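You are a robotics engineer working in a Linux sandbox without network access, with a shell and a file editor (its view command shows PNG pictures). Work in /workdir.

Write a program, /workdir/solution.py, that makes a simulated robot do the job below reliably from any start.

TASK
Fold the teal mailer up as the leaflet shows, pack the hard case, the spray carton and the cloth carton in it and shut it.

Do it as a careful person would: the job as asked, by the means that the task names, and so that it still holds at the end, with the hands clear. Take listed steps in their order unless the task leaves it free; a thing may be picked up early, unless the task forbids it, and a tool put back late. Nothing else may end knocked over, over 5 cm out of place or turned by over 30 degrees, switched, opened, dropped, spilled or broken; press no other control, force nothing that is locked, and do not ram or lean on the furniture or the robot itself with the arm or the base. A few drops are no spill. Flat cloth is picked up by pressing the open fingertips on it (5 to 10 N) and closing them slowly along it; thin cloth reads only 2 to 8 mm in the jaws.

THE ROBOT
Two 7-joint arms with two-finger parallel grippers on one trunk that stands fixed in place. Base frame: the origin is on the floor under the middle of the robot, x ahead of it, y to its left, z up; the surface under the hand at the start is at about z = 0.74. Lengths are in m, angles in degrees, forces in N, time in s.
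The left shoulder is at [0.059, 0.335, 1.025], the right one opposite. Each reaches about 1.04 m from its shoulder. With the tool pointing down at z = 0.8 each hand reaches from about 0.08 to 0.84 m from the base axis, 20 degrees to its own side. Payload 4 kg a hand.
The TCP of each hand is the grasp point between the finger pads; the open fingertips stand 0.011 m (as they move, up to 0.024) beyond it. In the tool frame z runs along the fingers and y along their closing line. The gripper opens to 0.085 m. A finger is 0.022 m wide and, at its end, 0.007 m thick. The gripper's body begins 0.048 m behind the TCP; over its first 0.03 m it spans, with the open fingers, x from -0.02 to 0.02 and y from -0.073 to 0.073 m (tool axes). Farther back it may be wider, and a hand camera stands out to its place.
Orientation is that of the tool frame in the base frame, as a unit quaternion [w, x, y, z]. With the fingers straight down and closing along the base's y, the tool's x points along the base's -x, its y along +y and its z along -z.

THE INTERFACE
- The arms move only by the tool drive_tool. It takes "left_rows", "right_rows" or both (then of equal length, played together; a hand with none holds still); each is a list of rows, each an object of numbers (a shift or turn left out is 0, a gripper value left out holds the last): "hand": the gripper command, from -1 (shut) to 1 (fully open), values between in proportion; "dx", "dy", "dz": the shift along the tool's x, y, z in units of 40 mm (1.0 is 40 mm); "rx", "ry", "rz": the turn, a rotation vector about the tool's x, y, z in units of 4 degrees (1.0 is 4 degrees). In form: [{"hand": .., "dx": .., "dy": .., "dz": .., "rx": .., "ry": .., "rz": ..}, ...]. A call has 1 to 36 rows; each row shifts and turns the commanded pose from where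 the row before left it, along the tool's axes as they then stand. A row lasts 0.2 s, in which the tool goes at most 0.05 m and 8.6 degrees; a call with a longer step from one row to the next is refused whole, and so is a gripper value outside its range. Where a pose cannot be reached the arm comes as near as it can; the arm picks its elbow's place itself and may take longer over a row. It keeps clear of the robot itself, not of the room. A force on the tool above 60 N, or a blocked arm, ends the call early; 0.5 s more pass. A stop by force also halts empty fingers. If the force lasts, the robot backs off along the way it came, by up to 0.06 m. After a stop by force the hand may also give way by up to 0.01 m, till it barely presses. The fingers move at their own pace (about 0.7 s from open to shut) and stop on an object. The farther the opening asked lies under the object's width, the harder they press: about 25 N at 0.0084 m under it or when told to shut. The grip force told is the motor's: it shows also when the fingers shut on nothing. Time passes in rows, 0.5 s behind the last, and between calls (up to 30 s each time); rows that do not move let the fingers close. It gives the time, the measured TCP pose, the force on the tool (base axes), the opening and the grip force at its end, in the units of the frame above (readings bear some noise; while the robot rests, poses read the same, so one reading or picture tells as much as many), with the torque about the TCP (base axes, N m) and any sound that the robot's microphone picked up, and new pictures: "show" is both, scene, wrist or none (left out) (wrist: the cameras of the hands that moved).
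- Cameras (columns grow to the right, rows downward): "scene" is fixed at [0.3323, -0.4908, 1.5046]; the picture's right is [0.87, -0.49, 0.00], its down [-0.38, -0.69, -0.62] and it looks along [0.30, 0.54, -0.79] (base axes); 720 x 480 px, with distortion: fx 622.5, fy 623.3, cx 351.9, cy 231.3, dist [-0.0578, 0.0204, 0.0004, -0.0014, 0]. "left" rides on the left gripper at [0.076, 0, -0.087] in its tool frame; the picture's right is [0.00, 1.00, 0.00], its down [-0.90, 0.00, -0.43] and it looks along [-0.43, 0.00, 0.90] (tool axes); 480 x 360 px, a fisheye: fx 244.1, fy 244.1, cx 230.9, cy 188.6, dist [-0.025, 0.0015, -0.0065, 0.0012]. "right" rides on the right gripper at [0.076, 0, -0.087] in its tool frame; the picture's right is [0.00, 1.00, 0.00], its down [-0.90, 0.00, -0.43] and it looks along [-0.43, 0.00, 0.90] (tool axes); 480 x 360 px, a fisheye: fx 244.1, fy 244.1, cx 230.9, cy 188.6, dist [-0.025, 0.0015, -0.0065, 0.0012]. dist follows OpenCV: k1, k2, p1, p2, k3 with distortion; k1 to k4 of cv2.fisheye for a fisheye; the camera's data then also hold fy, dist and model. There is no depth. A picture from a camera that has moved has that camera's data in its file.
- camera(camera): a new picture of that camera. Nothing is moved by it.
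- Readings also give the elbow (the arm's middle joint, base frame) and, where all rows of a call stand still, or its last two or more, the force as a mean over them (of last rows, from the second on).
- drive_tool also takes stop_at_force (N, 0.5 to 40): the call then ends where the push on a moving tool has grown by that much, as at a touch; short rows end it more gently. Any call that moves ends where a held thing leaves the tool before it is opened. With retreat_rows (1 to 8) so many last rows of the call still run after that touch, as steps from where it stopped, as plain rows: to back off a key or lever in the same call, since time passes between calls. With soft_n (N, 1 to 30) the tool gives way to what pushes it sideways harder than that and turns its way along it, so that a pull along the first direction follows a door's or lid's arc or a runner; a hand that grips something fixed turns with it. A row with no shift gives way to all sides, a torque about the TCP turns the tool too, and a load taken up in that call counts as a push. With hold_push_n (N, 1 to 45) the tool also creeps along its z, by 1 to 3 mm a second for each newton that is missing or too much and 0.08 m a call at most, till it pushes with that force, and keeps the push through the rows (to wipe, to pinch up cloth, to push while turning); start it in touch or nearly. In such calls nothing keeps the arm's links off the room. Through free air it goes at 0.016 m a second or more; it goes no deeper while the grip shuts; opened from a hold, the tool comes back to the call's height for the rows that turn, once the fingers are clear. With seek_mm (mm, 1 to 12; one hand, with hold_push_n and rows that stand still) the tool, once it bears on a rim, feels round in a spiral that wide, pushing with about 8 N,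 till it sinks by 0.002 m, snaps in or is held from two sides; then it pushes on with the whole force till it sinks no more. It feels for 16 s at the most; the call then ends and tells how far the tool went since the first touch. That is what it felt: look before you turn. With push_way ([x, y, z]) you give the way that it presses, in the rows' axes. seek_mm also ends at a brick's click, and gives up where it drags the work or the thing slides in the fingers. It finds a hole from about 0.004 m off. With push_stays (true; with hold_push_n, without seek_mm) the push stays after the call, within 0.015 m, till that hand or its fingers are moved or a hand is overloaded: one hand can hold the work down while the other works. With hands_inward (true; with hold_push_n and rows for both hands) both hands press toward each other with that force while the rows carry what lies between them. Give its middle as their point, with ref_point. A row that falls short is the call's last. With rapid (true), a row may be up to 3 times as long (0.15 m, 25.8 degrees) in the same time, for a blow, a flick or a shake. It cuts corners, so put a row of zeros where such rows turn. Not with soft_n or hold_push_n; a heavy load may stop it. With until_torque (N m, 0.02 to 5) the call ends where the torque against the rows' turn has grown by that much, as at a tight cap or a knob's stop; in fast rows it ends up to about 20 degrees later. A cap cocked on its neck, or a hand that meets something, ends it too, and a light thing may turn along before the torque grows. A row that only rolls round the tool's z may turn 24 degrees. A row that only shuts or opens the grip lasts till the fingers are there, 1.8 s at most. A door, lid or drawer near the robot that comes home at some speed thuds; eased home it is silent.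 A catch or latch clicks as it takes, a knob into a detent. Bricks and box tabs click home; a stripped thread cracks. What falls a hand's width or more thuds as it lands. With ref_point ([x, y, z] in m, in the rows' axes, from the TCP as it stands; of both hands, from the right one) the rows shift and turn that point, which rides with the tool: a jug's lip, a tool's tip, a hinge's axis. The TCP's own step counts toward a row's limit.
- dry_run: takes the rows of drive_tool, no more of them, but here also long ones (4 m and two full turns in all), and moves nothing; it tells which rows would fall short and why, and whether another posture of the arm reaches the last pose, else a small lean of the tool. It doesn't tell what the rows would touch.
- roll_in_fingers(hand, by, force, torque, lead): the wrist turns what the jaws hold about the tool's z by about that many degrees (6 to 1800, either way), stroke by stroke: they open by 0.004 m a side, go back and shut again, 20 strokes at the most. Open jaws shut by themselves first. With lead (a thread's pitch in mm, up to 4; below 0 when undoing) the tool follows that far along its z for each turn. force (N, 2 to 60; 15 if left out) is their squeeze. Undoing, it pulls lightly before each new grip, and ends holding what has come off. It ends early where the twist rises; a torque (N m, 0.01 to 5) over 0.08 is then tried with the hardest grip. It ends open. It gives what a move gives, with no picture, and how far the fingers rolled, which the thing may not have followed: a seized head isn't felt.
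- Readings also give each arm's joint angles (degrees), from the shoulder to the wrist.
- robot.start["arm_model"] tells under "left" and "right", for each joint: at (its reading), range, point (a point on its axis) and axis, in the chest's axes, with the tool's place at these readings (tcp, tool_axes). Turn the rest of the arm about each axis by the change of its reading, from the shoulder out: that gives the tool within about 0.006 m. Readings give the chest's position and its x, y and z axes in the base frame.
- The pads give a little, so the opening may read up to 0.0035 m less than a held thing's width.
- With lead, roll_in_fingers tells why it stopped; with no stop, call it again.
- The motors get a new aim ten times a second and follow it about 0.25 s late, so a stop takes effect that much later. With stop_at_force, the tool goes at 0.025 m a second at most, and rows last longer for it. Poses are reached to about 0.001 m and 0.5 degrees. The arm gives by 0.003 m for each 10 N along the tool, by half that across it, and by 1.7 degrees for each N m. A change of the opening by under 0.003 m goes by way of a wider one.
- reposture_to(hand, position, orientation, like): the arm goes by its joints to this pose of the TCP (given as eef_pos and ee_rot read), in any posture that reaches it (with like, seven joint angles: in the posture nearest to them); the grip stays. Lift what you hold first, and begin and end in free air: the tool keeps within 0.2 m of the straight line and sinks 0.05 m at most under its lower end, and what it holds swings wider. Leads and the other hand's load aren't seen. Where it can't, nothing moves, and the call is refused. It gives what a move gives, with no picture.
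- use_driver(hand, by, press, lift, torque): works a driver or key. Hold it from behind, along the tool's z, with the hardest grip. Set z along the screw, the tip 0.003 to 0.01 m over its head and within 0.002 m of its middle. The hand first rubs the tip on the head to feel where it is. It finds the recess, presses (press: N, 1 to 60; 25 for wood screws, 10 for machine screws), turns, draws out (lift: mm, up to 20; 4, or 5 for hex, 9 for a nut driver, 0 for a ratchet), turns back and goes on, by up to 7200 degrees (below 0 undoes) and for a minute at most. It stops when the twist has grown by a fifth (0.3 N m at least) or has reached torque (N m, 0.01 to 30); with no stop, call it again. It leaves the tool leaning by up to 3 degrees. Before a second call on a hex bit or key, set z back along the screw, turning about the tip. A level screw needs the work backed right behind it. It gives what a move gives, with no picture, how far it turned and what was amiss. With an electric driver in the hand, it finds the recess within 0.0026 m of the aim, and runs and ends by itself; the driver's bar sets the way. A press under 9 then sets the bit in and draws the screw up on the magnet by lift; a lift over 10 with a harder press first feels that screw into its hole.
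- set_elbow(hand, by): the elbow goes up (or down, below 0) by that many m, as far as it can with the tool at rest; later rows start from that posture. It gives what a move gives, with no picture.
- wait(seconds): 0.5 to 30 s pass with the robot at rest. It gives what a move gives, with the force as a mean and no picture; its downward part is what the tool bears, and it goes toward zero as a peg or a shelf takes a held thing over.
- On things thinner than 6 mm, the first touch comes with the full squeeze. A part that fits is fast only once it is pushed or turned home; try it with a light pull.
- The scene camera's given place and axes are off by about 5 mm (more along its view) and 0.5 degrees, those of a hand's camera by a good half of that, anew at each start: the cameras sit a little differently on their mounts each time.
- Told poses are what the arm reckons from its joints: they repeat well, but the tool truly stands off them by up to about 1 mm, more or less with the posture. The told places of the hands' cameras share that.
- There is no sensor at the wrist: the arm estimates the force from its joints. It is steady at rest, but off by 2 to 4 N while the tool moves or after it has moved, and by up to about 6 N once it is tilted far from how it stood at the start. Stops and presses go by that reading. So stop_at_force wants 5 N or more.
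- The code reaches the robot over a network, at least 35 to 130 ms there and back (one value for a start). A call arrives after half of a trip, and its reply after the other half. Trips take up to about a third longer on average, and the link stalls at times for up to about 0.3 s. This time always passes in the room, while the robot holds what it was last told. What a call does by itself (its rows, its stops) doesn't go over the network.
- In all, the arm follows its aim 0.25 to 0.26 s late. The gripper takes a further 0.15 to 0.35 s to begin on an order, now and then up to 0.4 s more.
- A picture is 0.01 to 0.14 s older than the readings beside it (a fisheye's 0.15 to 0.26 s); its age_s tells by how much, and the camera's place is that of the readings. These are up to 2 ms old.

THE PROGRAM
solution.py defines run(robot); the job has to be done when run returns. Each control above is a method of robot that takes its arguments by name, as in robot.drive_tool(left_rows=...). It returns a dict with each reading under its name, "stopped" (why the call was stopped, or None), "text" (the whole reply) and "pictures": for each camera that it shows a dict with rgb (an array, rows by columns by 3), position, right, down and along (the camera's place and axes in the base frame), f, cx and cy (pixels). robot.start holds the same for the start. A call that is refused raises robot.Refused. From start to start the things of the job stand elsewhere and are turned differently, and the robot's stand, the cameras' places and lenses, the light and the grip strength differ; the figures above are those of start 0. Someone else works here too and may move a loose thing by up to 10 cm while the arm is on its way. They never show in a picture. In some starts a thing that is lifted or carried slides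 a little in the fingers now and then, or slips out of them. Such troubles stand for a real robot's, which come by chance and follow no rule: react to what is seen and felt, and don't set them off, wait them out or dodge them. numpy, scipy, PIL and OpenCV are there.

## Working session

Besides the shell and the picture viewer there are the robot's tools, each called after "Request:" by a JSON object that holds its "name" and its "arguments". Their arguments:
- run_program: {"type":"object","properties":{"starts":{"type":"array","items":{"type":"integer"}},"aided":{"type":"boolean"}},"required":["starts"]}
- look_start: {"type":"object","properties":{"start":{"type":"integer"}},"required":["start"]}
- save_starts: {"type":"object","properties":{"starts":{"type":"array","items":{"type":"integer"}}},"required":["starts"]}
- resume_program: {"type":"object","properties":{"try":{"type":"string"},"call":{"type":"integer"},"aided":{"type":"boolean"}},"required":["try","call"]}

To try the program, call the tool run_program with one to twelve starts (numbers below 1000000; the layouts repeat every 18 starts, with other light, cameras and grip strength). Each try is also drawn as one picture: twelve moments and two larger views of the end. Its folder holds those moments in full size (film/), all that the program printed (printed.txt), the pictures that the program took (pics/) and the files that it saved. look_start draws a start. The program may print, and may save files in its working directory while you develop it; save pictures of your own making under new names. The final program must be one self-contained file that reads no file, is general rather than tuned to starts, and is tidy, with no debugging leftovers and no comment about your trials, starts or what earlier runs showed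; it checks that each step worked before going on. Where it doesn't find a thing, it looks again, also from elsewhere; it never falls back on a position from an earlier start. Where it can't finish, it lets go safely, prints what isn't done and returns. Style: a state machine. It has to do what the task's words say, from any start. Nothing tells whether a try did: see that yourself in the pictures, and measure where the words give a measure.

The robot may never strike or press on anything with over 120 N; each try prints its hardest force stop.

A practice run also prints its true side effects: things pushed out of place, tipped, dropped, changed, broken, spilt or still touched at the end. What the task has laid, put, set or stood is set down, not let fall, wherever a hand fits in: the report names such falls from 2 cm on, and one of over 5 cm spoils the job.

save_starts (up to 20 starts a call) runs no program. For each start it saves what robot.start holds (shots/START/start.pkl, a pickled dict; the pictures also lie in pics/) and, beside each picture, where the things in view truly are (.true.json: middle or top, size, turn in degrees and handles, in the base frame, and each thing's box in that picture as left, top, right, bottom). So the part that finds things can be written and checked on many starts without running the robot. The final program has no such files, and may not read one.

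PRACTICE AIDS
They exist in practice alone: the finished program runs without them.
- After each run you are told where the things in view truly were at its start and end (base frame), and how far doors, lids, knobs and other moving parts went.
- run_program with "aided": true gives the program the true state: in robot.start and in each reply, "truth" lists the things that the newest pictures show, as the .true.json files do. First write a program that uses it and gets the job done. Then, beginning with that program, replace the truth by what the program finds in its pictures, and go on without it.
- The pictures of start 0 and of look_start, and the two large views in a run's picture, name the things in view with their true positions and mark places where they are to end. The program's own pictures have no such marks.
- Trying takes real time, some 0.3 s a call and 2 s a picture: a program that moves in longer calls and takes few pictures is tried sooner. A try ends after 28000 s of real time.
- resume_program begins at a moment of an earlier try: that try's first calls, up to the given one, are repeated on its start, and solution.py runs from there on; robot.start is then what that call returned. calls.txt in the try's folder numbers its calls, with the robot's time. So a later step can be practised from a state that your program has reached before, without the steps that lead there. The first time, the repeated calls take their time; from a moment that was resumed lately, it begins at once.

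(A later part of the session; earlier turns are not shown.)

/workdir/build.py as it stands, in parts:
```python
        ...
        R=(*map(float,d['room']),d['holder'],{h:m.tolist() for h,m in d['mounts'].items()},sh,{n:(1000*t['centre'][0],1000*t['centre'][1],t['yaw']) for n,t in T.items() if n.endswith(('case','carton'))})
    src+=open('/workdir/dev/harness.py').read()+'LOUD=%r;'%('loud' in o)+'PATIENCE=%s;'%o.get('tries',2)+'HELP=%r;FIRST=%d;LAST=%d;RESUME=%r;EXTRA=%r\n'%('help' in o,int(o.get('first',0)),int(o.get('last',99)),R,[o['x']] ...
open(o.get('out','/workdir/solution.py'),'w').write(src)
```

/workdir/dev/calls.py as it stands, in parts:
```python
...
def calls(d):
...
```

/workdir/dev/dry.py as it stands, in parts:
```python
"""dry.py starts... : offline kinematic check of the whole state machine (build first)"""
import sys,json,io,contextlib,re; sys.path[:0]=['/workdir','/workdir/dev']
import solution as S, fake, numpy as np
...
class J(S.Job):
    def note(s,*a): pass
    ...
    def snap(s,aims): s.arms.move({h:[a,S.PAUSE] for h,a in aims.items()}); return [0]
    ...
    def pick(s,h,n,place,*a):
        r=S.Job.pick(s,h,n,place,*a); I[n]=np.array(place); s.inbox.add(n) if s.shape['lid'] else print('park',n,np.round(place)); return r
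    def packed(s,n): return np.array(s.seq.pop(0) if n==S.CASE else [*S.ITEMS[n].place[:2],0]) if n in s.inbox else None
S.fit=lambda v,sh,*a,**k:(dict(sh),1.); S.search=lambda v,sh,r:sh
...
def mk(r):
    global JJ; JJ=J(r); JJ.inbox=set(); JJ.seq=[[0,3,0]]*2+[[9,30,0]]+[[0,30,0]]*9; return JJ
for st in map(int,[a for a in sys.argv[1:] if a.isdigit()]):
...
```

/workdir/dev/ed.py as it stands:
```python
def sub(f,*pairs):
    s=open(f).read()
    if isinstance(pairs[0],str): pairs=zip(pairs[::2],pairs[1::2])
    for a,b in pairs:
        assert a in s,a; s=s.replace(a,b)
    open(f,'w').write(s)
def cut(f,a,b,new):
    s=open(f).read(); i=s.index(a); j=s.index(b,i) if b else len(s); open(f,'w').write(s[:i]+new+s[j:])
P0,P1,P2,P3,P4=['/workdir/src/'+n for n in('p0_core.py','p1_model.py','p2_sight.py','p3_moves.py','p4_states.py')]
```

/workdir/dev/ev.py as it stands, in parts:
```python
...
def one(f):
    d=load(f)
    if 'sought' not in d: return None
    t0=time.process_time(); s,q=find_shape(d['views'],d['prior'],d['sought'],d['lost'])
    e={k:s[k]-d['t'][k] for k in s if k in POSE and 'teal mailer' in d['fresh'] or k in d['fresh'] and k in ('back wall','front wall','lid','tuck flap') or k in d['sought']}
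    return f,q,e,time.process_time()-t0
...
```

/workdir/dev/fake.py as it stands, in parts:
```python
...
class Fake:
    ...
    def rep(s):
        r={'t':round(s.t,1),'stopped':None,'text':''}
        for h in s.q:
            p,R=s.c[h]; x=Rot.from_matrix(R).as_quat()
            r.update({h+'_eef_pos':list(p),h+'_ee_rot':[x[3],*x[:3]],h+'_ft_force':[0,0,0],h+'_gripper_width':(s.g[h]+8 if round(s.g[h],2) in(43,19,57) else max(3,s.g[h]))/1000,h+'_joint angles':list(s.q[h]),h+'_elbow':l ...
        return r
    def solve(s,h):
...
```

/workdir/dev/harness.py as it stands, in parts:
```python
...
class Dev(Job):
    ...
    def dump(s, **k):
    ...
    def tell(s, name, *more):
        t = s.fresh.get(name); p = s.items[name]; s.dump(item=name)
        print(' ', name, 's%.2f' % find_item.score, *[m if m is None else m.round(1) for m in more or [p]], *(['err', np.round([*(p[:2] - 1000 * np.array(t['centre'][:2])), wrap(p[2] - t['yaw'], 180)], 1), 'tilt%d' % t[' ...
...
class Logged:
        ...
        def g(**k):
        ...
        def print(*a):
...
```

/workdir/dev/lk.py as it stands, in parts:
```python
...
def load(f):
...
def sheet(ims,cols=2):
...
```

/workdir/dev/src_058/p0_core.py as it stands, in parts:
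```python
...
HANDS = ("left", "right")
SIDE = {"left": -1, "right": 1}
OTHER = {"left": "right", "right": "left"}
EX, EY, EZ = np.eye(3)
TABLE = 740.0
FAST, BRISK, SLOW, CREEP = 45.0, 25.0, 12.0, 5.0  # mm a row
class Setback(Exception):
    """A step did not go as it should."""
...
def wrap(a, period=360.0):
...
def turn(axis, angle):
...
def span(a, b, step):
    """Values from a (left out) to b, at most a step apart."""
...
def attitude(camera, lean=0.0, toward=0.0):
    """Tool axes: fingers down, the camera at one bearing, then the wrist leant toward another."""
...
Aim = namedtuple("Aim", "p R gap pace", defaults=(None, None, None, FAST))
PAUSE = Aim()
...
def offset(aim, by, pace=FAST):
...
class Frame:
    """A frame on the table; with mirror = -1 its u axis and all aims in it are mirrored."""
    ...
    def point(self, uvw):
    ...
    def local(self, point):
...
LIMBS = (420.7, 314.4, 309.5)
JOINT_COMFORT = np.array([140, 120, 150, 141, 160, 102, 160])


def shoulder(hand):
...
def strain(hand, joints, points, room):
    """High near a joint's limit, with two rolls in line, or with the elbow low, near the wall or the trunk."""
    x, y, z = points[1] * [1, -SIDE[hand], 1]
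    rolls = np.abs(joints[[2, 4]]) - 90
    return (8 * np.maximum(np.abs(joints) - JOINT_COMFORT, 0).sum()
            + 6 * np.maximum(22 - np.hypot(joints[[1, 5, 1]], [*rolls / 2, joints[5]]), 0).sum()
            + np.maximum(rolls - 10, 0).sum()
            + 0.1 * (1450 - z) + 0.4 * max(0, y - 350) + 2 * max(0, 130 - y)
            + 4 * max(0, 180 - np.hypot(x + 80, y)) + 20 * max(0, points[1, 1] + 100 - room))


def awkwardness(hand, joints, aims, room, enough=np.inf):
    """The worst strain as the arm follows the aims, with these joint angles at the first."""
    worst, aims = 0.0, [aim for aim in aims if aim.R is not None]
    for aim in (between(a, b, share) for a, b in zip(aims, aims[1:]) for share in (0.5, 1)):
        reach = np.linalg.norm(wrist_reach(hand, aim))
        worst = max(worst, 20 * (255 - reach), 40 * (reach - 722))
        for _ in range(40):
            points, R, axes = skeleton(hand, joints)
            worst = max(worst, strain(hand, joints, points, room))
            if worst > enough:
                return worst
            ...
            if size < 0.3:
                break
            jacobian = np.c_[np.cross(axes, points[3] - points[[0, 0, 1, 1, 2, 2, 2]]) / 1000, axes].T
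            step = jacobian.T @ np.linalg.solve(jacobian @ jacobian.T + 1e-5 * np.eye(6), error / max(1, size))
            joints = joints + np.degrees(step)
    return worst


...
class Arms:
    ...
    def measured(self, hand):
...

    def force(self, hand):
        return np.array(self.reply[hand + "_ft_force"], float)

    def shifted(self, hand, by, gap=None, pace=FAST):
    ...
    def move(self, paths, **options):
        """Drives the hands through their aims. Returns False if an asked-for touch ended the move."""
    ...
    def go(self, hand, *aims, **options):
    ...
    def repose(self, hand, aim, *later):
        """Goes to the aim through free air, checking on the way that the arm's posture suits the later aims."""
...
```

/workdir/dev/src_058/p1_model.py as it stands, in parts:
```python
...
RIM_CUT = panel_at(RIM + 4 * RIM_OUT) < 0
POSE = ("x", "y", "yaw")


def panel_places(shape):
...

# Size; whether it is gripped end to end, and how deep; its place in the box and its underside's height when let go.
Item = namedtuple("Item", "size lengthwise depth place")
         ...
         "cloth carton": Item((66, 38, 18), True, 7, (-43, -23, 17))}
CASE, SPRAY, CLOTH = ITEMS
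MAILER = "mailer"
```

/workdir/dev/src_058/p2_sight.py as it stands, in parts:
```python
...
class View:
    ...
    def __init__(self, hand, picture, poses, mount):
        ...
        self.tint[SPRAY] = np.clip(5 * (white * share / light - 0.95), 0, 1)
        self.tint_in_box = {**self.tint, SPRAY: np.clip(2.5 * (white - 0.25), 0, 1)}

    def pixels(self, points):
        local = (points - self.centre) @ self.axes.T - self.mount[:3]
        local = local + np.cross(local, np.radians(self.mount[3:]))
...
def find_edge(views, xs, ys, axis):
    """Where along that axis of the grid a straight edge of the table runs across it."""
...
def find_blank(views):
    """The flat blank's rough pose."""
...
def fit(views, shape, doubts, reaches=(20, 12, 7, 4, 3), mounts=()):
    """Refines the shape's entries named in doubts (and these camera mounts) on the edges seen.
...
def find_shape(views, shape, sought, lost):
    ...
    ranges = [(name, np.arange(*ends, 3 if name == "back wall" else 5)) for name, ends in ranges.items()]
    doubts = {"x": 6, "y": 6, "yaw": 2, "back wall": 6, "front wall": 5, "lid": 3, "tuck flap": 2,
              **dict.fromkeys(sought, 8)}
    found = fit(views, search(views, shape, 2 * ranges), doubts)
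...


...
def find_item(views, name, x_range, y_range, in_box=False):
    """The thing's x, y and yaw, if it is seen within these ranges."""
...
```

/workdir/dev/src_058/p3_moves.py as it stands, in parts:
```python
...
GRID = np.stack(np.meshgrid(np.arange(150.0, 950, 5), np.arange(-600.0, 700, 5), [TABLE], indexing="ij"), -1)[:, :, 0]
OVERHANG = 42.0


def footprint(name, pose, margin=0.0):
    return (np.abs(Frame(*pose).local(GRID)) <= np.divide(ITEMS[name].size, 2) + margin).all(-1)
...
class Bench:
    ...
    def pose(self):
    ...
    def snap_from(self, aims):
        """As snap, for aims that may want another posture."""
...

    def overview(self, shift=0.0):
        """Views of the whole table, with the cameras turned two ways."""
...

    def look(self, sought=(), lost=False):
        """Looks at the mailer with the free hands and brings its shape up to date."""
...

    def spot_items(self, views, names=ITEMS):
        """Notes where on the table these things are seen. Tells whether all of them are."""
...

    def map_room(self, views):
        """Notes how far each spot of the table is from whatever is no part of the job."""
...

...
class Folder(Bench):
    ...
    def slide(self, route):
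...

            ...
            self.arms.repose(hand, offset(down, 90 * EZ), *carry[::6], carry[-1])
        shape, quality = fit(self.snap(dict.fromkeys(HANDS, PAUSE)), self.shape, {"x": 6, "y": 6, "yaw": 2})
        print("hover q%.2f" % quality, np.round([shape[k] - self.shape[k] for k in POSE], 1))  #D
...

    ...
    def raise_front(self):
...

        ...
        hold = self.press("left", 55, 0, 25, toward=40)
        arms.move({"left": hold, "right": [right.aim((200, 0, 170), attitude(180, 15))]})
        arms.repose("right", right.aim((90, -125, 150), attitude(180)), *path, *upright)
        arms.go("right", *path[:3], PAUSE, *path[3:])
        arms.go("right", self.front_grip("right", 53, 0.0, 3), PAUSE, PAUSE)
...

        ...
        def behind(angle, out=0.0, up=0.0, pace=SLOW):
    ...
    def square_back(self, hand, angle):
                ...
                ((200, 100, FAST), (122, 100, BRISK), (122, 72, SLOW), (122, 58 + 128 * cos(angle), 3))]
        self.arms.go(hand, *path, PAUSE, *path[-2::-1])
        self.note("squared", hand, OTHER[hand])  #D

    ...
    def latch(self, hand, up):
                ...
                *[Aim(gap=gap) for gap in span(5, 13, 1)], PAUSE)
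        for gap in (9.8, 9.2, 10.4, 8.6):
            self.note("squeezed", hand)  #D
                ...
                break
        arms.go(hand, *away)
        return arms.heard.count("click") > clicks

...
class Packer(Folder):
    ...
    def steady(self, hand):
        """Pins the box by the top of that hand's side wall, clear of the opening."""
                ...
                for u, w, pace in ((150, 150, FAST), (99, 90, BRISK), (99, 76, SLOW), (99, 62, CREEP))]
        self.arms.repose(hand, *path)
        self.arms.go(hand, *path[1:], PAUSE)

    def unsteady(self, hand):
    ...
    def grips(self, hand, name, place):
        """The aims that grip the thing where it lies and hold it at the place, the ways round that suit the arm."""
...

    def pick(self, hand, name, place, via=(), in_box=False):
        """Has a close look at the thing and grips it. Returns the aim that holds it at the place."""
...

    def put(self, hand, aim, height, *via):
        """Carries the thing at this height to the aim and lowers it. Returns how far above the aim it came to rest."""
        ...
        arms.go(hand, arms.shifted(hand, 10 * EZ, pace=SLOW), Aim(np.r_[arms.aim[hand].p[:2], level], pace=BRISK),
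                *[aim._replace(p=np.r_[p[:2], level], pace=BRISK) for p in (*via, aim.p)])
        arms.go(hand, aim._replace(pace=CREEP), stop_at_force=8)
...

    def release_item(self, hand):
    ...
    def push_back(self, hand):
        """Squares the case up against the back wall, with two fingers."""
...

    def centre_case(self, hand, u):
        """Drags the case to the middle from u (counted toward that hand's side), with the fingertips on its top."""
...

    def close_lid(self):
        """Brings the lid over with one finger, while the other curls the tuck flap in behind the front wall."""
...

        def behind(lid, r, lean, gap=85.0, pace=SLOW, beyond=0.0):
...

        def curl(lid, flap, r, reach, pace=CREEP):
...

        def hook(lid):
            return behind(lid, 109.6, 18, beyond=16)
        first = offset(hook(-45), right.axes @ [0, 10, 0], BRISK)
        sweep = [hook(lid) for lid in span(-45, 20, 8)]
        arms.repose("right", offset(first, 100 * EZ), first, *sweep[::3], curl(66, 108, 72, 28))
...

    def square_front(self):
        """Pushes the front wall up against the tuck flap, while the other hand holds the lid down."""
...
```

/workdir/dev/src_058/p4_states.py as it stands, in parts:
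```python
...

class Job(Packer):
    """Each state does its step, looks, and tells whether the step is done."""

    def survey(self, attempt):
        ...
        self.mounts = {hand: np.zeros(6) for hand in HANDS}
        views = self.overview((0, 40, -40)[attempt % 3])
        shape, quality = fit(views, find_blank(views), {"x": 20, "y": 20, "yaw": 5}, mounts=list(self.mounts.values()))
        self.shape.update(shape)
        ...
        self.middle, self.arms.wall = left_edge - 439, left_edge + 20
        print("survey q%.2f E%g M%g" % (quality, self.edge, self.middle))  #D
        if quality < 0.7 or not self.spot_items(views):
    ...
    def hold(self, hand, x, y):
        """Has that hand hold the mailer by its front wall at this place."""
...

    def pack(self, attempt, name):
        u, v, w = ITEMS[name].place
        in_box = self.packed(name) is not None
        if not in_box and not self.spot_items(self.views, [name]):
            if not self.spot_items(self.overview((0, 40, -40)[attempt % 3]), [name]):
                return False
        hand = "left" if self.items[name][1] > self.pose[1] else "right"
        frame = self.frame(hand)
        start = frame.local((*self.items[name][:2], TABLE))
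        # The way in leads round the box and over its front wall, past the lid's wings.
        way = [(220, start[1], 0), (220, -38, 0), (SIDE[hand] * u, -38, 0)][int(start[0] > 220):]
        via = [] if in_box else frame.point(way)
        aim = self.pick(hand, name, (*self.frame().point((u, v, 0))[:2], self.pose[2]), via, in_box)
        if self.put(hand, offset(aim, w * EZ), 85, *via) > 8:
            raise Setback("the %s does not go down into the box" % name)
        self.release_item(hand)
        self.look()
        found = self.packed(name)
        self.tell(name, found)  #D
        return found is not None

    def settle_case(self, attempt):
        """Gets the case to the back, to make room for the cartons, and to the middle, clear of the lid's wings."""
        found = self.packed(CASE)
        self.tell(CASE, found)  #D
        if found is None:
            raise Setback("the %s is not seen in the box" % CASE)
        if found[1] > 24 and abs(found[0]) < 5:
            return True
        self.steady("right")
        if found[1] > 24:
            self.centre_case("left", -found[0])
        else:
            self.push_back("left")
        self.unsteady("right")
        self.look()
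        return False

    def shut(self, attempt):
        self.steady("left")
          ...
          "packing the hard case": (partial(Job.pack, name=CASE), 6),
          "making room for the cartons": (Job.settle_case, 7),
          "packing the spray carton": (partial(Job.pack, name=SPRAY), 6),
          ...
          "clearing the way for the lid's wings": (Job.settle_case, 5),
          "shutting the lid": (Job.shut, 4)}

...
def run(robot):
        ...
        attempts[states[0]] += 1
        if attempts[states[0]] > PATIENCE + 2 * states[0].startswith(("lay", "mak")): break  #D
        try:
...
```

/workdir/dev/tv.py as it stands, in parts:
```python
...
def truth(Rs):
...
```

```bash
cd /workdir
cat > /tmp/e.py <<'E'
import sys; sys.path.insert(0,'/workdir/dev')
from ed import *
cut(P3,'        for gap in (9.8, 9.2, 10.4, 8.6):','        arms.go(hand, *away)','''        for depth in (13, 10, 16):
            self.note("squeezed", hand)  #D
            # The palm bears on the side while the fingers slide its tabs over the slots, then drives them home.
            arms.go(hand, Aim(gap=9.8), PAUSE, arms.shifted(hand, -depth * EZ, pace=3), *[PAUSE] * 3,
                    Aim(gap=6.5), *[PAUSE] * 4, Aim(gap=2.5), *[PAUSE] * 4,
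                    Aim(gap=8.6), arms.shifted(hand, -20 * EZ, pace=3), *[PAUSE] * 6)
            self.note("pecked", hand)  #D
            arms.go(hand, home._replace(gap=None), Aim(gap=14.0))
            if arms.heard.count("click") > clicks:
                break
''')
sub(P3,'''        self.arms.go(hand, *path, PAUSE, *path[-2::-1])
''','''        self.arms.repose(hand, *path)
        self.arms.go(hand, *path[1:], PAUSE, *path[-2::-1])
''','''        arms.move({"left": hold, "right": [right.aim((200, 0, 170), attitude(180, 15))]})
        arms.repose("right", right.aim((90, -125, 150), attitude(180)), *path, *upright)
''','''        arms.repose("right", right.aim((110, -125, 150), attitude(180)), *path, *upright)
        arms.repose("left", offset(hold[0], 60 * EZ), *hold)
        arms.go("left", *hold)
''')
sub(P0,'''+ 4 * max(0, 180 - np.hypot(x + 80, y)) + 20 * max(0, points[1, 1] + 100 - room))''',
'''+ 4 * max(0, 180 - np.hypot(x + 80, y)) + np.maximum(points[1, 1] + [125, 100] - room, 0) @ [2, 18])''',
'''            step = jacobian.T @ np.linalg.solve(jacobian @ jacobian.T + 1e-5 * np.eye(6), error / max(1, size))
''','''            eased = (jacobian * JOINT_EASE).T
            step = eased @ np.linalg.solve(jacobian @ eased + 1e-5 * np.eye(6), error / max(1, size))
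''','''JOINT_COMFORT = np.array([140, 120, 150, 141, 160, 102, 160])
''','''JOINT_COMFORT = np.array([140, 120, 150, 141, 160, 102, 160])
JOINT_EASE = np.array([1, 1.1, 1.45, 1, 0.87, 0.87, 1])  # how readily the arm moves each joint
''','''    def force(self, hand):
        return np.array(self.reply[hand + "_ft_force"], float)
''','''    def lag(self, hand):
        """How far the hand is held back from its aim."""
        return np.linalg.norm(self.measured(hand).p - self.aim[hand].p)
''')
cut(P3,'    def overview(self, shift=0.0):','    def look(self','''    def overview(self, shift=0.0, stations=OVERVIEW):
        """Views of the whole table from both hands."""
        return [view for u, v, w, R in stations
                for view in self.snap_from({hand: Frame(500, 50, -90, SIDE[hand]).aim((u + shift, v - shift, w), R)
                                            for hand in HANDS})]

''')
sub(P3,'''OVERHANG = 42.0
''','''OVERHANG = 42.0
OVERVIEW = (230, 0, 320, attitude(180)), (190, -30, 320, attitude(90, 15, -90))
CROSS_VIEW = (150, -122, 260, attitude(90, 34, -90)), (120, 0, 240, attitude(0))
''')
cut(P4,'''        shape, quality = fit(views, find_blank(views), {"x": 20''','''        print("survey q''','''        self.find_table(views)
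        shape, quality = fit(views + self.overview(stations=CROSS_VIEW), find_blank(views), ROUGH,
                             mounts=list(self.mounts.values()))
        self.shape.update(shape)
        self.find_table(views)
''')
sub(P4,'{"x": 20, "y": 20, "yaw": 5}','ROUGH')
sub(P1,'POSE = ("x", "y", "yaw")\n','POSE = ("x", "y", "yaw")\nROUGH, NEAR = dict(zip(POSE, (20, 20, 5))), dict(zip(POSE, (6, 6, 2)))  # how far a pose may be off\n')
sub(P3,'{"x": 6, "y": 6, "yaw": 2}','NEAR','''    def map_room(self, views):''','''    def find_table(self, views):
        self.edge = find_edge(views, np.arange(150, 550), np.arange(-400, 450, 5), 0) + 1.5
        left_edge = find_edge(views, self.edge + np.arange(10, 450, 5), np.arange(400, 700), 1)
        self.middle, self.arms.wall = left_edge - 439, left_edge + 20

    def map_room(self, views):''')
sub(P2,'''{"x": 6, "y": 6, "yaw": 2, "back wall": 6, "front wall": 5, "lid": 3, "tuck flap": 2,
              **dict''','''{**NEAR, "back wall": 6, "front wall": 5, "lid": 3, "tuck flap": 2, **dict''')
# picking
cut(P3,'    def pick(self','    def put(self','''    def pick(self, hand, name, place, via=()):
        """Has a close look at the thing and grips it. Returns the aim that holds it at the place."""
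        arms = self.arms
        for _ in range(4):
            here, there = self.grips(hand, name, place)
            wide, tight = min(85.0, here.gap + 28), here.gap - 12
            back = np.minimum(-45 * here.R[:2, 0], [45, max(0, arms.wall - 100 - here.p[1])])
            high, hover = (offset(here, [*back, height])._replace(gap=wide) for height in (130, 70))
            arms.repose(hand, high, here, *[there._replace(p=p + 110 * EZ) for p in (*via, there.p)], there)
            x, y, yaw = self.items[name]
            arms.go(hand, hover)
            seen = find_item(self.snap({hand: PAUSE}), name, (x - 120, x + 120), (y - 120, y + 120))
            if seen is None:
                raise Setback("the %s is not where it was" % name)
            self.items[name], twist = seen, wrap(seen[2] - yaw, 180)
            self.tell(name)  #D
            if np.hypot(seen[0] - x, seen[1] - y) < 12 and abs(twist) < 12:
                break
        else:
            raise Setback("the %s does not lie still" % name)
        here = Aim(here.p + [seen[0] - x, seen[1] - y, 0], turn(EZ, twist) @ here.R, wide, CREEP)
        arms.go(hand, offset(here, 60 * EZ), offset(here, 30 * EZ, BRISK))
        if not arms.go(hand, here, stop_at_force=12):
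            raise Setback("the fingers met something on their way to the " + name)
        arms.go(hand, Aim(gap=tight), PAUSE)
        if not -8 < arms.measured(hand).gap - there.gap < 3:
            raise Setback("the %s is not in the fingers" % name)
        arms.carrying = hand, here._replace(gap=tight)
        return there._replace(gap=tight)

''')
sub(P3,'''*[aim._replace(p=np.r_[p[:2], level], pace=BRISK) for p in (*via, aim.p)])''','''*[aim._replace(p=np.r_[p[:2], level], pace=FAST) for p in (*via, aim.p)])''')
cut(P3,'    def centre_case(self','    def close_lid(self','''    def drag(self, hand, name, start, by):
        """Drags a thing in the box on from the spot start (u, v), with the fingertips pressed on its top."""
        arms, frame = self.arms, self.frame()
        above = frame.aim((*start, 75), attitude(90 - 90 * SIDE[hand], 8, -90), pace=BRISK)
        clear = offset(above, frame.axes @ [0, -50, 45])
        arms.repose(hand, clear, above)
        arms.go(hand, above)
        arms.go(hand, offset(above, (ITEMS[name].size[2] - 80) * EZ, CREEP), stop_at_force=6)
        self.note("touched", hand)  #D
        end = arms.shifted(hand, frame.axes @ [*by, -4], pace=3)
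        arms.go(hand, arms.shifted(hand, -4 * EZ), PAUSE, end, PAUSE, offset(end, 15 * EZ, CREEP),
                offset(end, 60 * EZ, BRISK), clear)

''')
cut(P3,'''        first = offset(hook(-45)''','    def square_front','''
        def follow(*aims):
            arms.go("right", *aims, PAUSE)
            self.note("lid", "right")  #D
            if arms.lag("right") > 11:
                raise Setback("the lid does not go down")
        if self.shape["lid"] < 25:
            start = self.shape["lid"] - 16
            sweep = [offset(hook(start), right.axes @ [0, 10, 0], BRISK), *map(hook, span(start, 20, 8))]
        else:
            sweep = []
        sweep += [behind(30, 88, 22), behind(42, 82, 18)]
        arms.repose("right", offset(sweep[0], 100 * EZ), *sweep[::3], curl(66, 108, 72, 28))
        follow(Aim(gap=85.0), *sweep, PAUSE, PAUSE)
        follow(curl(44, 70, 78, 32), curl(46, 90, 75, 30), curl(48, 112, 72, 30), *[PAUSE] * 3)
        follow(curl(58, 112, 72, 29), curl(64, 111, 72, 28), curl(70, 107, 72, 26))
        follow(behind(74, 76, 0, 60.0, CREEP), behind(80, 80, 0, 70.0, CREEP))
        follow(behind(90, 84, -8, 70.0, CREEP), behind(94, 84, -8, 70.0, 3))

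''')
sub(P3,'''beyond=16)

''' if 'beyond=16)\n\n' in open(P3).read() else 'beyond=16)\n','''beyond=16)

''')
cut(P4,'    def pack(self','    def shut(self','''    def pack(self, attempt, name):
        if self.packed(name) is not None:
            return True
        if not (self.spot_items(self.views, [name]) or self.spot_items(self.overview(SHIFTS[attempt % 3]), [name])):
            return False
        hand = "left" if self.items[name][1] > self.pose[1] else "right"
        frame, (u, v, w) = self.frame(hand), ITEMS[name].place
        start = frame.local((*self.items[name][:2], TABLE))
        # The way in leads round the box and over its front wall, past the lid's wings.
        via = frame.point([(220, start[1], 0), (220, -38, 0), (SIDE[hand] * u, -38, 0)][int(start[0] > 220):])
        aim = self.pick(hand, name, (*self.frame().point((u, v, 0))[:2], self.pose[2]), via)
        if self.put(hand, offset(aim, w * EZ), 85, *via) > 14:
            raise Setback("the %s does not go down into the box" % name)
        self.release_item(hand)
        self.look()
        return self.packed(name) is not None

    def settle(self, attempt, name):
        """Gets the thing to its place in the box, clear of the other things' places and of the lid's flaps."""
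        found = self.packed(name)
        self.tell(name, found)  #D
        if found is None:
            raise Setback("the %s is not seen in the box" % name)
        miss = ITEMS[name].rest - found[:2]
        if np.all(np.abs(miss) < 5 + attempt):
            return True
        hand = "right" if found[0] > 20 else "left"
        self.steady(OTHER[hand])
        if name == CASE and miss[1] >= 5:
            self.push_back(hand)
        else:
            self.drag(hand, name, np.clip(found[:2], (-70, -36), (70, 22)), 1.3 * miss)
        self.unsteady(OTHER[hand])
        self.look()
        return False

''')
sub(P4,'self.overview((0, 40, -40)[attempt % 3])','self.overview(SHIFTS[attempt % 3])','''class Job(Packer):''','''SHIFTS = (0, 40, -40)  # of the cameras, from one attempt to the next


class Job(Packer):''')
cut(P4,'''          "making room for''','''          "shutting the lid"''','''          "making room for the cartons": (partial(Job.settle, name=CASE), 8),
          "packing the spray carton": (partial(Job.pack, name=SPRAY), 6),
          "settling the spray carton": (partial(Job.settle, name=SPRAY), 8),
          "packing the cloth carton": (partial(Job.pack, name=CLOTH), 6),
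          "settling the cloth carton": (partial(Job.settle, name=CLOTH), 8),
          "settling the hard case": (partial(Job.settle, name=CASE), 6),
''')
cut(P1,'# Size; whether','CASE, SPRAY','''# Size; whether it is gripped end to end, and how deep; where its underside is let go in the box, and where it is to lie.
Item = namedtuple("Item", "size lengthwise depth place rest")
ITEMS = {"hard case": Item((155, 52, 34), False, 15, (0, 3, 6), (0, 28)),
         "spray carton": Item((85, 28, 22), False, 8, (37, -21, 18), (36, -21)),
         "cloth carton": Item((66, 38, 18), True, 7, (-43, -23, 17), (-43, -22))}
''')
sub('/workdir/dev/dry.py','if n==S.CASE else [*S.ITEMS[n].place[:2],0])','if n==S.CASE else [*S.ITEMS[n].place[:2]+np.array(s.off[n].pop(0)),0])','JJ.inbox=set();','JJ.inbox=set(); JJ.off={n:[[0,0],[10,-9]]+[[0,0]]*9 for n in S.ITEMS};')
sub('/workdir/dev/fake.py','s.g[h]+8 if round(s.g[h],2) in(43,19,57)','s.g[h]+11 if round(s.g[h],2) in(40,16,54)')
sub('/workdir/dev/harness.py',"s.dump(item=name)","s.dump(item=name, close=not more)")
E
python3 /tmp/e.py && sed -i 's/("lay", "mak")/("lay", "mak", "set", "pac")/' src/p4_states.py && python3 build.py help && sh dev/all.sh; grep -h "carton s\|case s" runs/058_start{5,11}/log.txt | cut -c1-70; grep -h "lid 80\|  down L e.*TF" runs/058*/log.txt;  grep "shutting" runs/058_start11/log.txt; grep " 74[0-9]\.\| 75[0-3]\." runs/058_start11/calls.txt; ls runs/058_start11 | grep look | tail -3
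```

```text
0 300 0 t905 
1 250 0 t832 release_front:rj4 2; set_back:leaf 11; grip_front:rj4 2;
2 300 0 t846 
3 350 50 t835 
4 300 0 t869 
5 400 0 t852 
6 400 0 t827 
7 300 0 t855 
8 300 0 t882 
9 350 100 t852 pick:wall 11; snap:wall 11;
10 250 0 t840 release_front:rj4 2; set_back:leaf 11; grip_front:rj4 2;
11 350 50 t813 
12 400 0 t826 
13 300 0 t888 
14 350 50 t833 
15 400 0 t821 
16 300 0 t923 
17 350 50 t890 
  cloth carton s0.72 [ 550.5 -230.   138. ] err [-0.5  2.   0. ] 
  spray carton s0.81 [ 445.5 -166.   139. ] err [-0.5  2.   0. ] 
  spray carton s0.82 [ 480.5 -234.   141. ] err [-0.5  2.   0. ] 
  cloth carton s0.50 [ 660.5 -235.    88. ] err [15.5 -4.  88. ] 
  cloth carton s0.77 [ 646.5 -230.    -1. ] err [ 1.5  1.  -1. ] 
  cloth carton s0.78 [ 644.5 -229.    -1. ] err [-0.5  2.  -1. ] 
  hard case s0.86 [646.5 354.    2. ] err [0.5 0.  0. ] 
  hard case s0.80 [-0.  3.  0.] err [ 0.6 -0.4  0. ] 
  hard case s0.80 [-0.  3.  0.] err [ 0.6 -0.4  0. ] 
  hard case s0.78 [-1. 27.  0.] err [-1.5 -0.2  0. ] 
  spray carton s0.80 [ 460.5 -346.    90. ] err [-0.5  0.   0. ] 
  spray carton s0.73 [ 34.8 -20.3   1.5] err [1.2 1.2 1. ] 
  cloth carton s0.76 [ 644.5 -232.     1. ] err [-0.5  0.   0. ] 
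  cloth carton s0.72 [ 644.5 -230.     1. ] err [-0.5  2.   0. ] 
  cloth carton s0.61 [-43.3 -22.4   0.3] err [2.7 0.1 0. ] 
  hard case s0.70 [-0.7 27.  -0.7] err [-1.3 -1.9 -1. ] 
  spray carton s0.76 [ 441.5 -209.    22. ] err [-1.5  0.   0. ] 
  hard case s0.87 [605.5 431.   59. ] err [-0.5  1.   0. ] 
  hard case s0.82 [ 1.   0.  -0.7] err [-1.4 -0.4 -1. ] 
  hard case s0.82 [ 1.   0.  -0.7] err [-1.4 -0.4 -1. ] 
  hard case s0.81 [ 1.9 27.   0.3] err [-2.5 -1.7  0. ] 
  spray carton s0.65 [ 437.5 -296.    90. ] err [-2.5  1.   0. ] 
  spray carton s0.73 [ 36.9 -22.2  -1.2] err [-1.2  0.7  0. ] 
  cloth carton s0.81 [ 704.5 -139.   101. ] err [-2.5  0.   0. ] 
  cloth carton s0.50 [-40.  -22.   -5.1] err [-0.9 -1.9 -5. ] 
  hard case s0.72 [ 1.  26.  -0.1] err [-3.9 -0.9  0. ] 
  lid 80 L e[0,0,5] g0.0 R e[1,3,0] g70.7 TF97 L77 FW84
  down L e[0,0,5] g0.0 R e[0,2,1] g71.3 TF88 L91
  lid 80 L e[0,0,5] g0.0 TF98 L77 FW84
  down L e[0,0,5] g0.0 TF88 L91
  lid 80 L e[2,0,6] g0.0 R e[3,4,1] g70.3 TF98 L75 FW84
  down L e[2,0,6] g0.0 R e[2,1,1] g70.3 TF88 L91
== t749 shutting the lid
284 740.8 s drive_tool
285 744.2 s drive_tool
286 746.4 s drive_tool
287 748.7 s drive_tool
288 752.2 s drive_tool
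look33.pkz
look34.pkz
look35.pkz
```

```bash
cd /workdir && cat > dev/it.py <<'E'
"""it.py pkz... : item dumps with tint"""
from lk import *
ims=[]
for f in sys.argv[1:]:
    d=load(f); n=d['item']; t=d['truth'].get(n); box=len(d['views'])>1
    for v in d['views']:
        im=np.ascontiguousarray(v.lens['rgb']).copy(); T=((v.tint_in_box if box else v.tint)[n]*200+55*v.clear).astype(np.uint8)[...,None].repeat(3,2)
        c=v.pixels(1000*np.array(t['centre'])); x0,y0=np.clip(c-[120,90],0,[240,180]).astype(int)
        ims+=[cv2.resize(a[y0:y0+180,x0:x0+240],(320,240)) for a in (im,T)]
sheet(ims,4)
E
sed -n 1,16p runs/058_start5/log.txt | cut -c1-90; python3 dev/it.py runs/058_start5/look0{4,5}.pkz runs/058_start11/look34.pkz
```

```text
== t0 finding the things
survey q0.99 E399.5 M40
== t6 laying the blank straight
repose right 1 18 True pick
  cloth carton s0.72 [ 550.5 -230.   138. ] err [-0.5  2.   0. ] 
  spray carton s0.81 [ 445.5 -166.   139. ] err [-0.5  2.   0. ] 
Trouble while laying the blank straight: the spray carton is not in the fingers
  trouble x579 y64 yaw-109
== t39 laying the blank straight
  spray carton s0.82 [ 480.5 -234.   141. ] err [-0.5  2.   0. ] 
  cloth carton s0.50 [ 660.5 -235.    88. ] err [15.5 -4.  88. ] 
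  cloth carton s0.77 [ 646.5 -230.    -1. ] err [ 1.5  1.  -1. ] 
  cloth carton s0.78 [ 644.5 -229.    -1. ] err [-0.5  2.  -1. ] 
hover q0.81 [0.1 0.5 0.2]
look7 t113 q0.98 x481 y42 yaw-91 | err 
== t113 creasing the back wall
```

View /tmp/m.png

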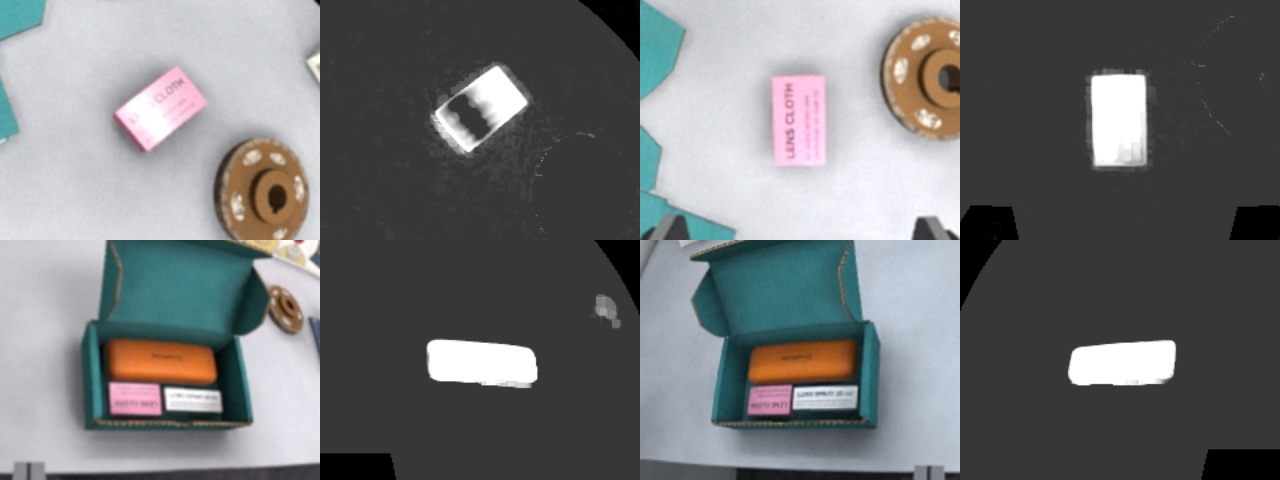

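```bash
cd /workdir && cat > /tmp/e.py <<'E'
import sys; sys.path.insert(0,'/workdir/dev')
from ed import *
sub(P2,'''        self.tint_in_box = {**self.tint, SPRAY: np.clip(2.5 * (white - 0.25), 0, 1)}
''','''        self.tint_in_box = {**self.tint, SPRAY: np.clip(2.5 * (white - 0.25), 0, 1)}
        glare = np.clip(8 * (white * share / light - 1.08), 0, 1) * cv2.dilate(self.tint[CLOTH], np.ones((29, 29)))
        self.tint[CLOTH] = np.maximum(self.tint[CLOTH], glare)
''')
E
python3 /tmp/e.py; cat > dev/evi.py <<'E'
from lk import *
for f in [f for a in sys.argv[1:] for f in sorted(glob.glob(a+'/look*.pkz'))]:
    d=pickle.loads(zlib.decompress(open(f,'rb').read()))
    if 'item' not in d or d['item'] not in d['fresh']: continue
    d=load(f); n=d['item']; t=d['truth'][n]; box=len(d['views'])>1; x,y=1000*np.array(t['centre'][:2]); X,Y=d['prior']['x'],d['prior']['y']
    p=find_item(d['views'],n,(X-45,X+46),(Y-78,Y+79),True) if box else find_item(d['views'],n,(x-120,x+120),(y-120,y+120))
    e=np.array([p[0]-x,p[1]-y,wrap(p[2]-t['yaw'],180)]) if p is not None else np.full(3,99)
    if find_item.score<.62 or abs(e).max()>3.5: print(f[5:],n,box,'%.2f'%find_item.score,e.round(1))
E
cat > /tmp/x.py <<'E'
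def T(): 
    j.look(); print(*[np.round([*j.frame().local(1000*np.array(j.truth[n]['centre']))[:2], wrap(j.truth[n]['yaw']+90,180)]) for n in ITEMS], j.pose.round(1))
T()
for h,n,s,by in (('left',CASE,(0,22),(10,0)),('right',SPRAY,(37,-22),(0,-10)),('left',CLOTH,(-42,-22),(-8,0))):
    j.steady(OTHER[h]); j.drag(h,n,s,by); j.unsteady(OTHER[h]); T()
for n in ITEMS:
    for k in range(3):
        if j.settle(k,n): break
T()
E
python3 build.py help loud first=99 resume=runs/058_start11/look34.pkz x="$(cat /tmp/x.py)"; python3 dev/evi.py runs/057_start* runs/058_start*
```

```text
058_start11/look33.pkz cloth carton True 0.50 [-0.9 -1.9 -5. ]
058_start11/look34.pkz hard case True 0.72 [-3.9 -0.9  0. ]
058_start5/look04.pkz cloth carton False 0.51 [-1.  1.  1.]
058_start5/look39.pkz cloth carton True 0.61 [2.7 0.1 0. ]
058_start8/look28.pkz hard case True 0.79 [ 3.9 -1.5  0. ]
058_start8/look29.pkz hard case True 0.79 [ 3.9 -1.5  0. ]
```

Request:
{"name": "resume_program", "arguments": {"try": "058_start11", "call": 287, "aided": true}}

```text
start 11: the program ran to its end; ended at 854 s after 46 calls; force stops 0; side effects: none; picture: runs/060_start11/film.png
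truly, at the start (base frame, m): teal mailer middle [0.516, 0.104, 0.741], turned -63.0 degrees; hard case middle [0.606, 0.43, 0.757], turned 59.0 degrees; teal mailer inside top [0.52, 0.106, 0.743], turned -63.0 degrees; spray carton middle [0.443, -0.209, 0.751], turned 22.0 degrees; cloth carton middle [0.707, -0.139, 0.749], turned 101.0 degrees; teal mailer left back ear middle [0.536, 0.255, 0.741], turned to 0.0 degrees (shut 90.0, open 0.0); teal mailer left lid wing middle [0.619, 0.287, 0.741], turned to 0.0 degrees (shut 90.0, open 0.0); teal mailer left inner wall middle [0.423, 0.286, 0.741], turned to 0.0 degrees (shut 90.0, open 0.0); teal mailer left wall top middle [0.439, 0.255, 0.741], turned to 0.0 degrees (shut 90.0, open 0.0); teal mailer left outer wall middle [0.455, 0.224, 0.741], turned to -0.0 degrees (shut 90.0, open 0.0); teal mailer right front ear middle [0.496, -0.046, 0.741], turned to -0.0 degrees (shut 90.0, open 0.0); teal mailer right inner wall middle [0.61, -0.077, 0.741], turned to 0.0 degrees (shut 90.0, open 0.0); worn wheel middle [0.628, -0.295, 0.754], turned -50.0 degrees; hand nut middle [0.573, -0.44, 0.878], turned -90.0 degrees; teal mailer right wall top middle [0.594, -0.047, 0.741], turned to 0.0 degrees (shut 90.0, open 0.0); clamp flange middle [0.573, -0.44, 0.859], turned -90.0 degrees
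truly, at the end (base frame, m): teal mailer middle [0.458, 0.0, 0.741], turned -90.0 degrees; hard case middle [0.487, -0.003, 0.76], turned 90.0 degrees; teal mailer inside top [0.462, 0.0, 0.743], turned -90.0 degrees; spray carton middle [0.435, -0.04, 0.754], turned -91.0 degrees; cloth carton middle [0.438, 0.047, 0.752], turned 90.0 degrees; teal mailer left wall top middle [0.458, 0.1, 0.805], turned to 90.0 degrees (shut 90.0, open 0.0); teal mailer right wall top middle [0.459, -0.101, 0.805], turned to 88.5 degrees (shut 90.0, open 0.0); teal mailer left lid wing middle [0.529, 0.091, 0.863], turned to 92.0 degrees (shut 90.0, open 0.0); teal mailer right lid wing middle [0.53, -0.091, 0.863], turned to 92.5 degrees (shut 90.0, open 0.0); teal mailer left front ear middle [0.424, 0.099, 0.773], turned to 89.5 degrees (shut 90.0, open 0.0); teal mailer right front ear middle [0.425, -0.101, 0.773], turned to 89.5 degrees (shut 90.0, open 0.0); teal mailer left outer wall middle [0.458, 0.103, 0.773], turned to 89.5 degrees (shut 90.0, open 0.0); teal mailer right outer wall middle [0.459, -0.104, 0.773], turned to 89.5 degrees (shut 90.0, open 0.0); teal mailer left inner wall middle [0.458, 0.096, 0.774], turned to 89.3 degrees (shut 90.0, open 0.0); teal mailer right inner wall middle [0.459, -0.097, 0.774], turned to 90.8 degrees (shut 90.0, open 0.0); teal mailer front wall middle [0.399, -0.001, 0.773], turned to 85.6 degrees (shut 90.0, open 0.0)
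truly, parts that move: teal mailer left back ear turns from 90 (shut) to 0 (open) degrees: 0 at the start, -77.5 to 156.7 on the way, 89.5 at the end; teal mailer left lid wing turns from 90 (shut) to 0 (open) degrees: 0 at the start, 0 to 157.9 on the way, 92 at the end; teal mailer left inner wall turns from 90 (shut) to 0 (open) degrees: 0 at the start, 0 to 97.1 on the way, 89.3 at the end; teal mailer left wall top turns from 90 (shut) to 0 (open) degrees: 0 at the start, -0.6 to 99.1 on the way, 90 at the end; teal mailer left outer wall turns from 90 (shut) to 0 (open) degrees: -0 at the start, -1 to 90.4 on the way, 89.5 at the end; teal mailer right front ear turns from 90 (shut) to 0 (open) degrees: -0 at the start, -0.3 to 153.5 on the way, 89.5 at the end; teal mailer right inner wall turns from 90 (shut) to 0 (open) degrees: 0 at the start, 0 to 99.1 on the way, 90.8 at the end; teal mailer right wall top turns from 90 (shut) to 0 (open) degrees: 0 at the start, 0 to 99 on the way, 88.5 at the end
look1 t750 q0.53 RWT88 LWT90 RLW92 LLW92 RFE90 LFE90 ROW90 LOW90 RIW91 LIW89 RBE90 x458 yaw-90 | err x+8.4
[ 0. 29.  0.] [ 40. -22.   0.] [-42. -22.   0.] [458.   -1.1 -89.6]
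  touched BW87 FW86 L-30
look2 t774 q0.61 LBE90 | err x+9.0
[11. 29.  0.] [ 40. -22.   0.] [-42. -22.   0.] [ 4.58e+02 -4.00e-01 -8.96e+01]
look3 t800 q0.61  | err x+9.9
[11. 29.  0.] [ 40. -24.  -1.] [-42. -20.   0.] [ 4.58e+02 -2.00e-01 -8.93e+01]
look4 t825 q0.68  | err x+11.0
[11. 29.  0.] [ 40. -23.  -1.] [-47. -19.   0.] [ 4.58e+02 -4.00e-01 -8.93e+01]
  hard case s0.74 [10.3 25.9 -0.7] err [-3.   0.6  0. ] 
look6 t852 q0.67  | err x+10.4
  hard case s0.75 [ 3.3 26.   0.3] err [-3.   0.1  1. ] 
  spray carton s0.75 [ 39.7 -24.5  -1.7] err [-1.   0.1  0. ] 
  cloth carton s0.55 [-45.3 -20.4   2.3] err [-1.  -1.9  3. ] 
look10 t854 q0.72  | err x+10.3
[ 3. 29.  0.] [ 39. -23.  -1.] [-48. -20.   0.] [ 4.58e+02 -4.00e-01 -8.96e+01]
The mailer is folded, packed and shut.
```

```bash
cd /workdir && python3 build.py help && sed -i "s/or k in d\['sought'\]}/or k in d['sought'] and (k in d['fresh'] or 'wall' not in k)}/" dev/ev.py && OMP_NUM_THREADS=1 python3 dev/ev.py runs/058_start* runs/060* 2.2; python3 dev/lk.py runs/060_start11/look01.pkz runs/058_start11/look35.pkz
```

```text
058s10.05 q0.68 x+4.4
058s11.21 q0.58 
058s11.29 q0.55 
058s11.32 q0.46 
058s11.35 q0.54 L-12.7
058s5.38 q0.45 
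058s5.41 q0.58 
058s8.06 q0.61 x+5.4
058s8.09 q0.56 x+4.6
058s8.42 q0.59 x+4.6
060s11.01 q0.53 x+8.4
060s11.02 q0.61 x+9.0
060s11.03 q0.61 x+9.9
060s11.04 q0.68 x+11.0
060s11.06 q0.67 x+10.4
060s11.10 q0.72 x+10.3
n 99 q [0.45 0.61 0.86] cpu 0.4 x +1.8±2.7 y -0.2±1.2 yaw -0.1±0.4 back wall -0.6±0.8 front wall -0.7±1.5 lid +1.0±1.8
```

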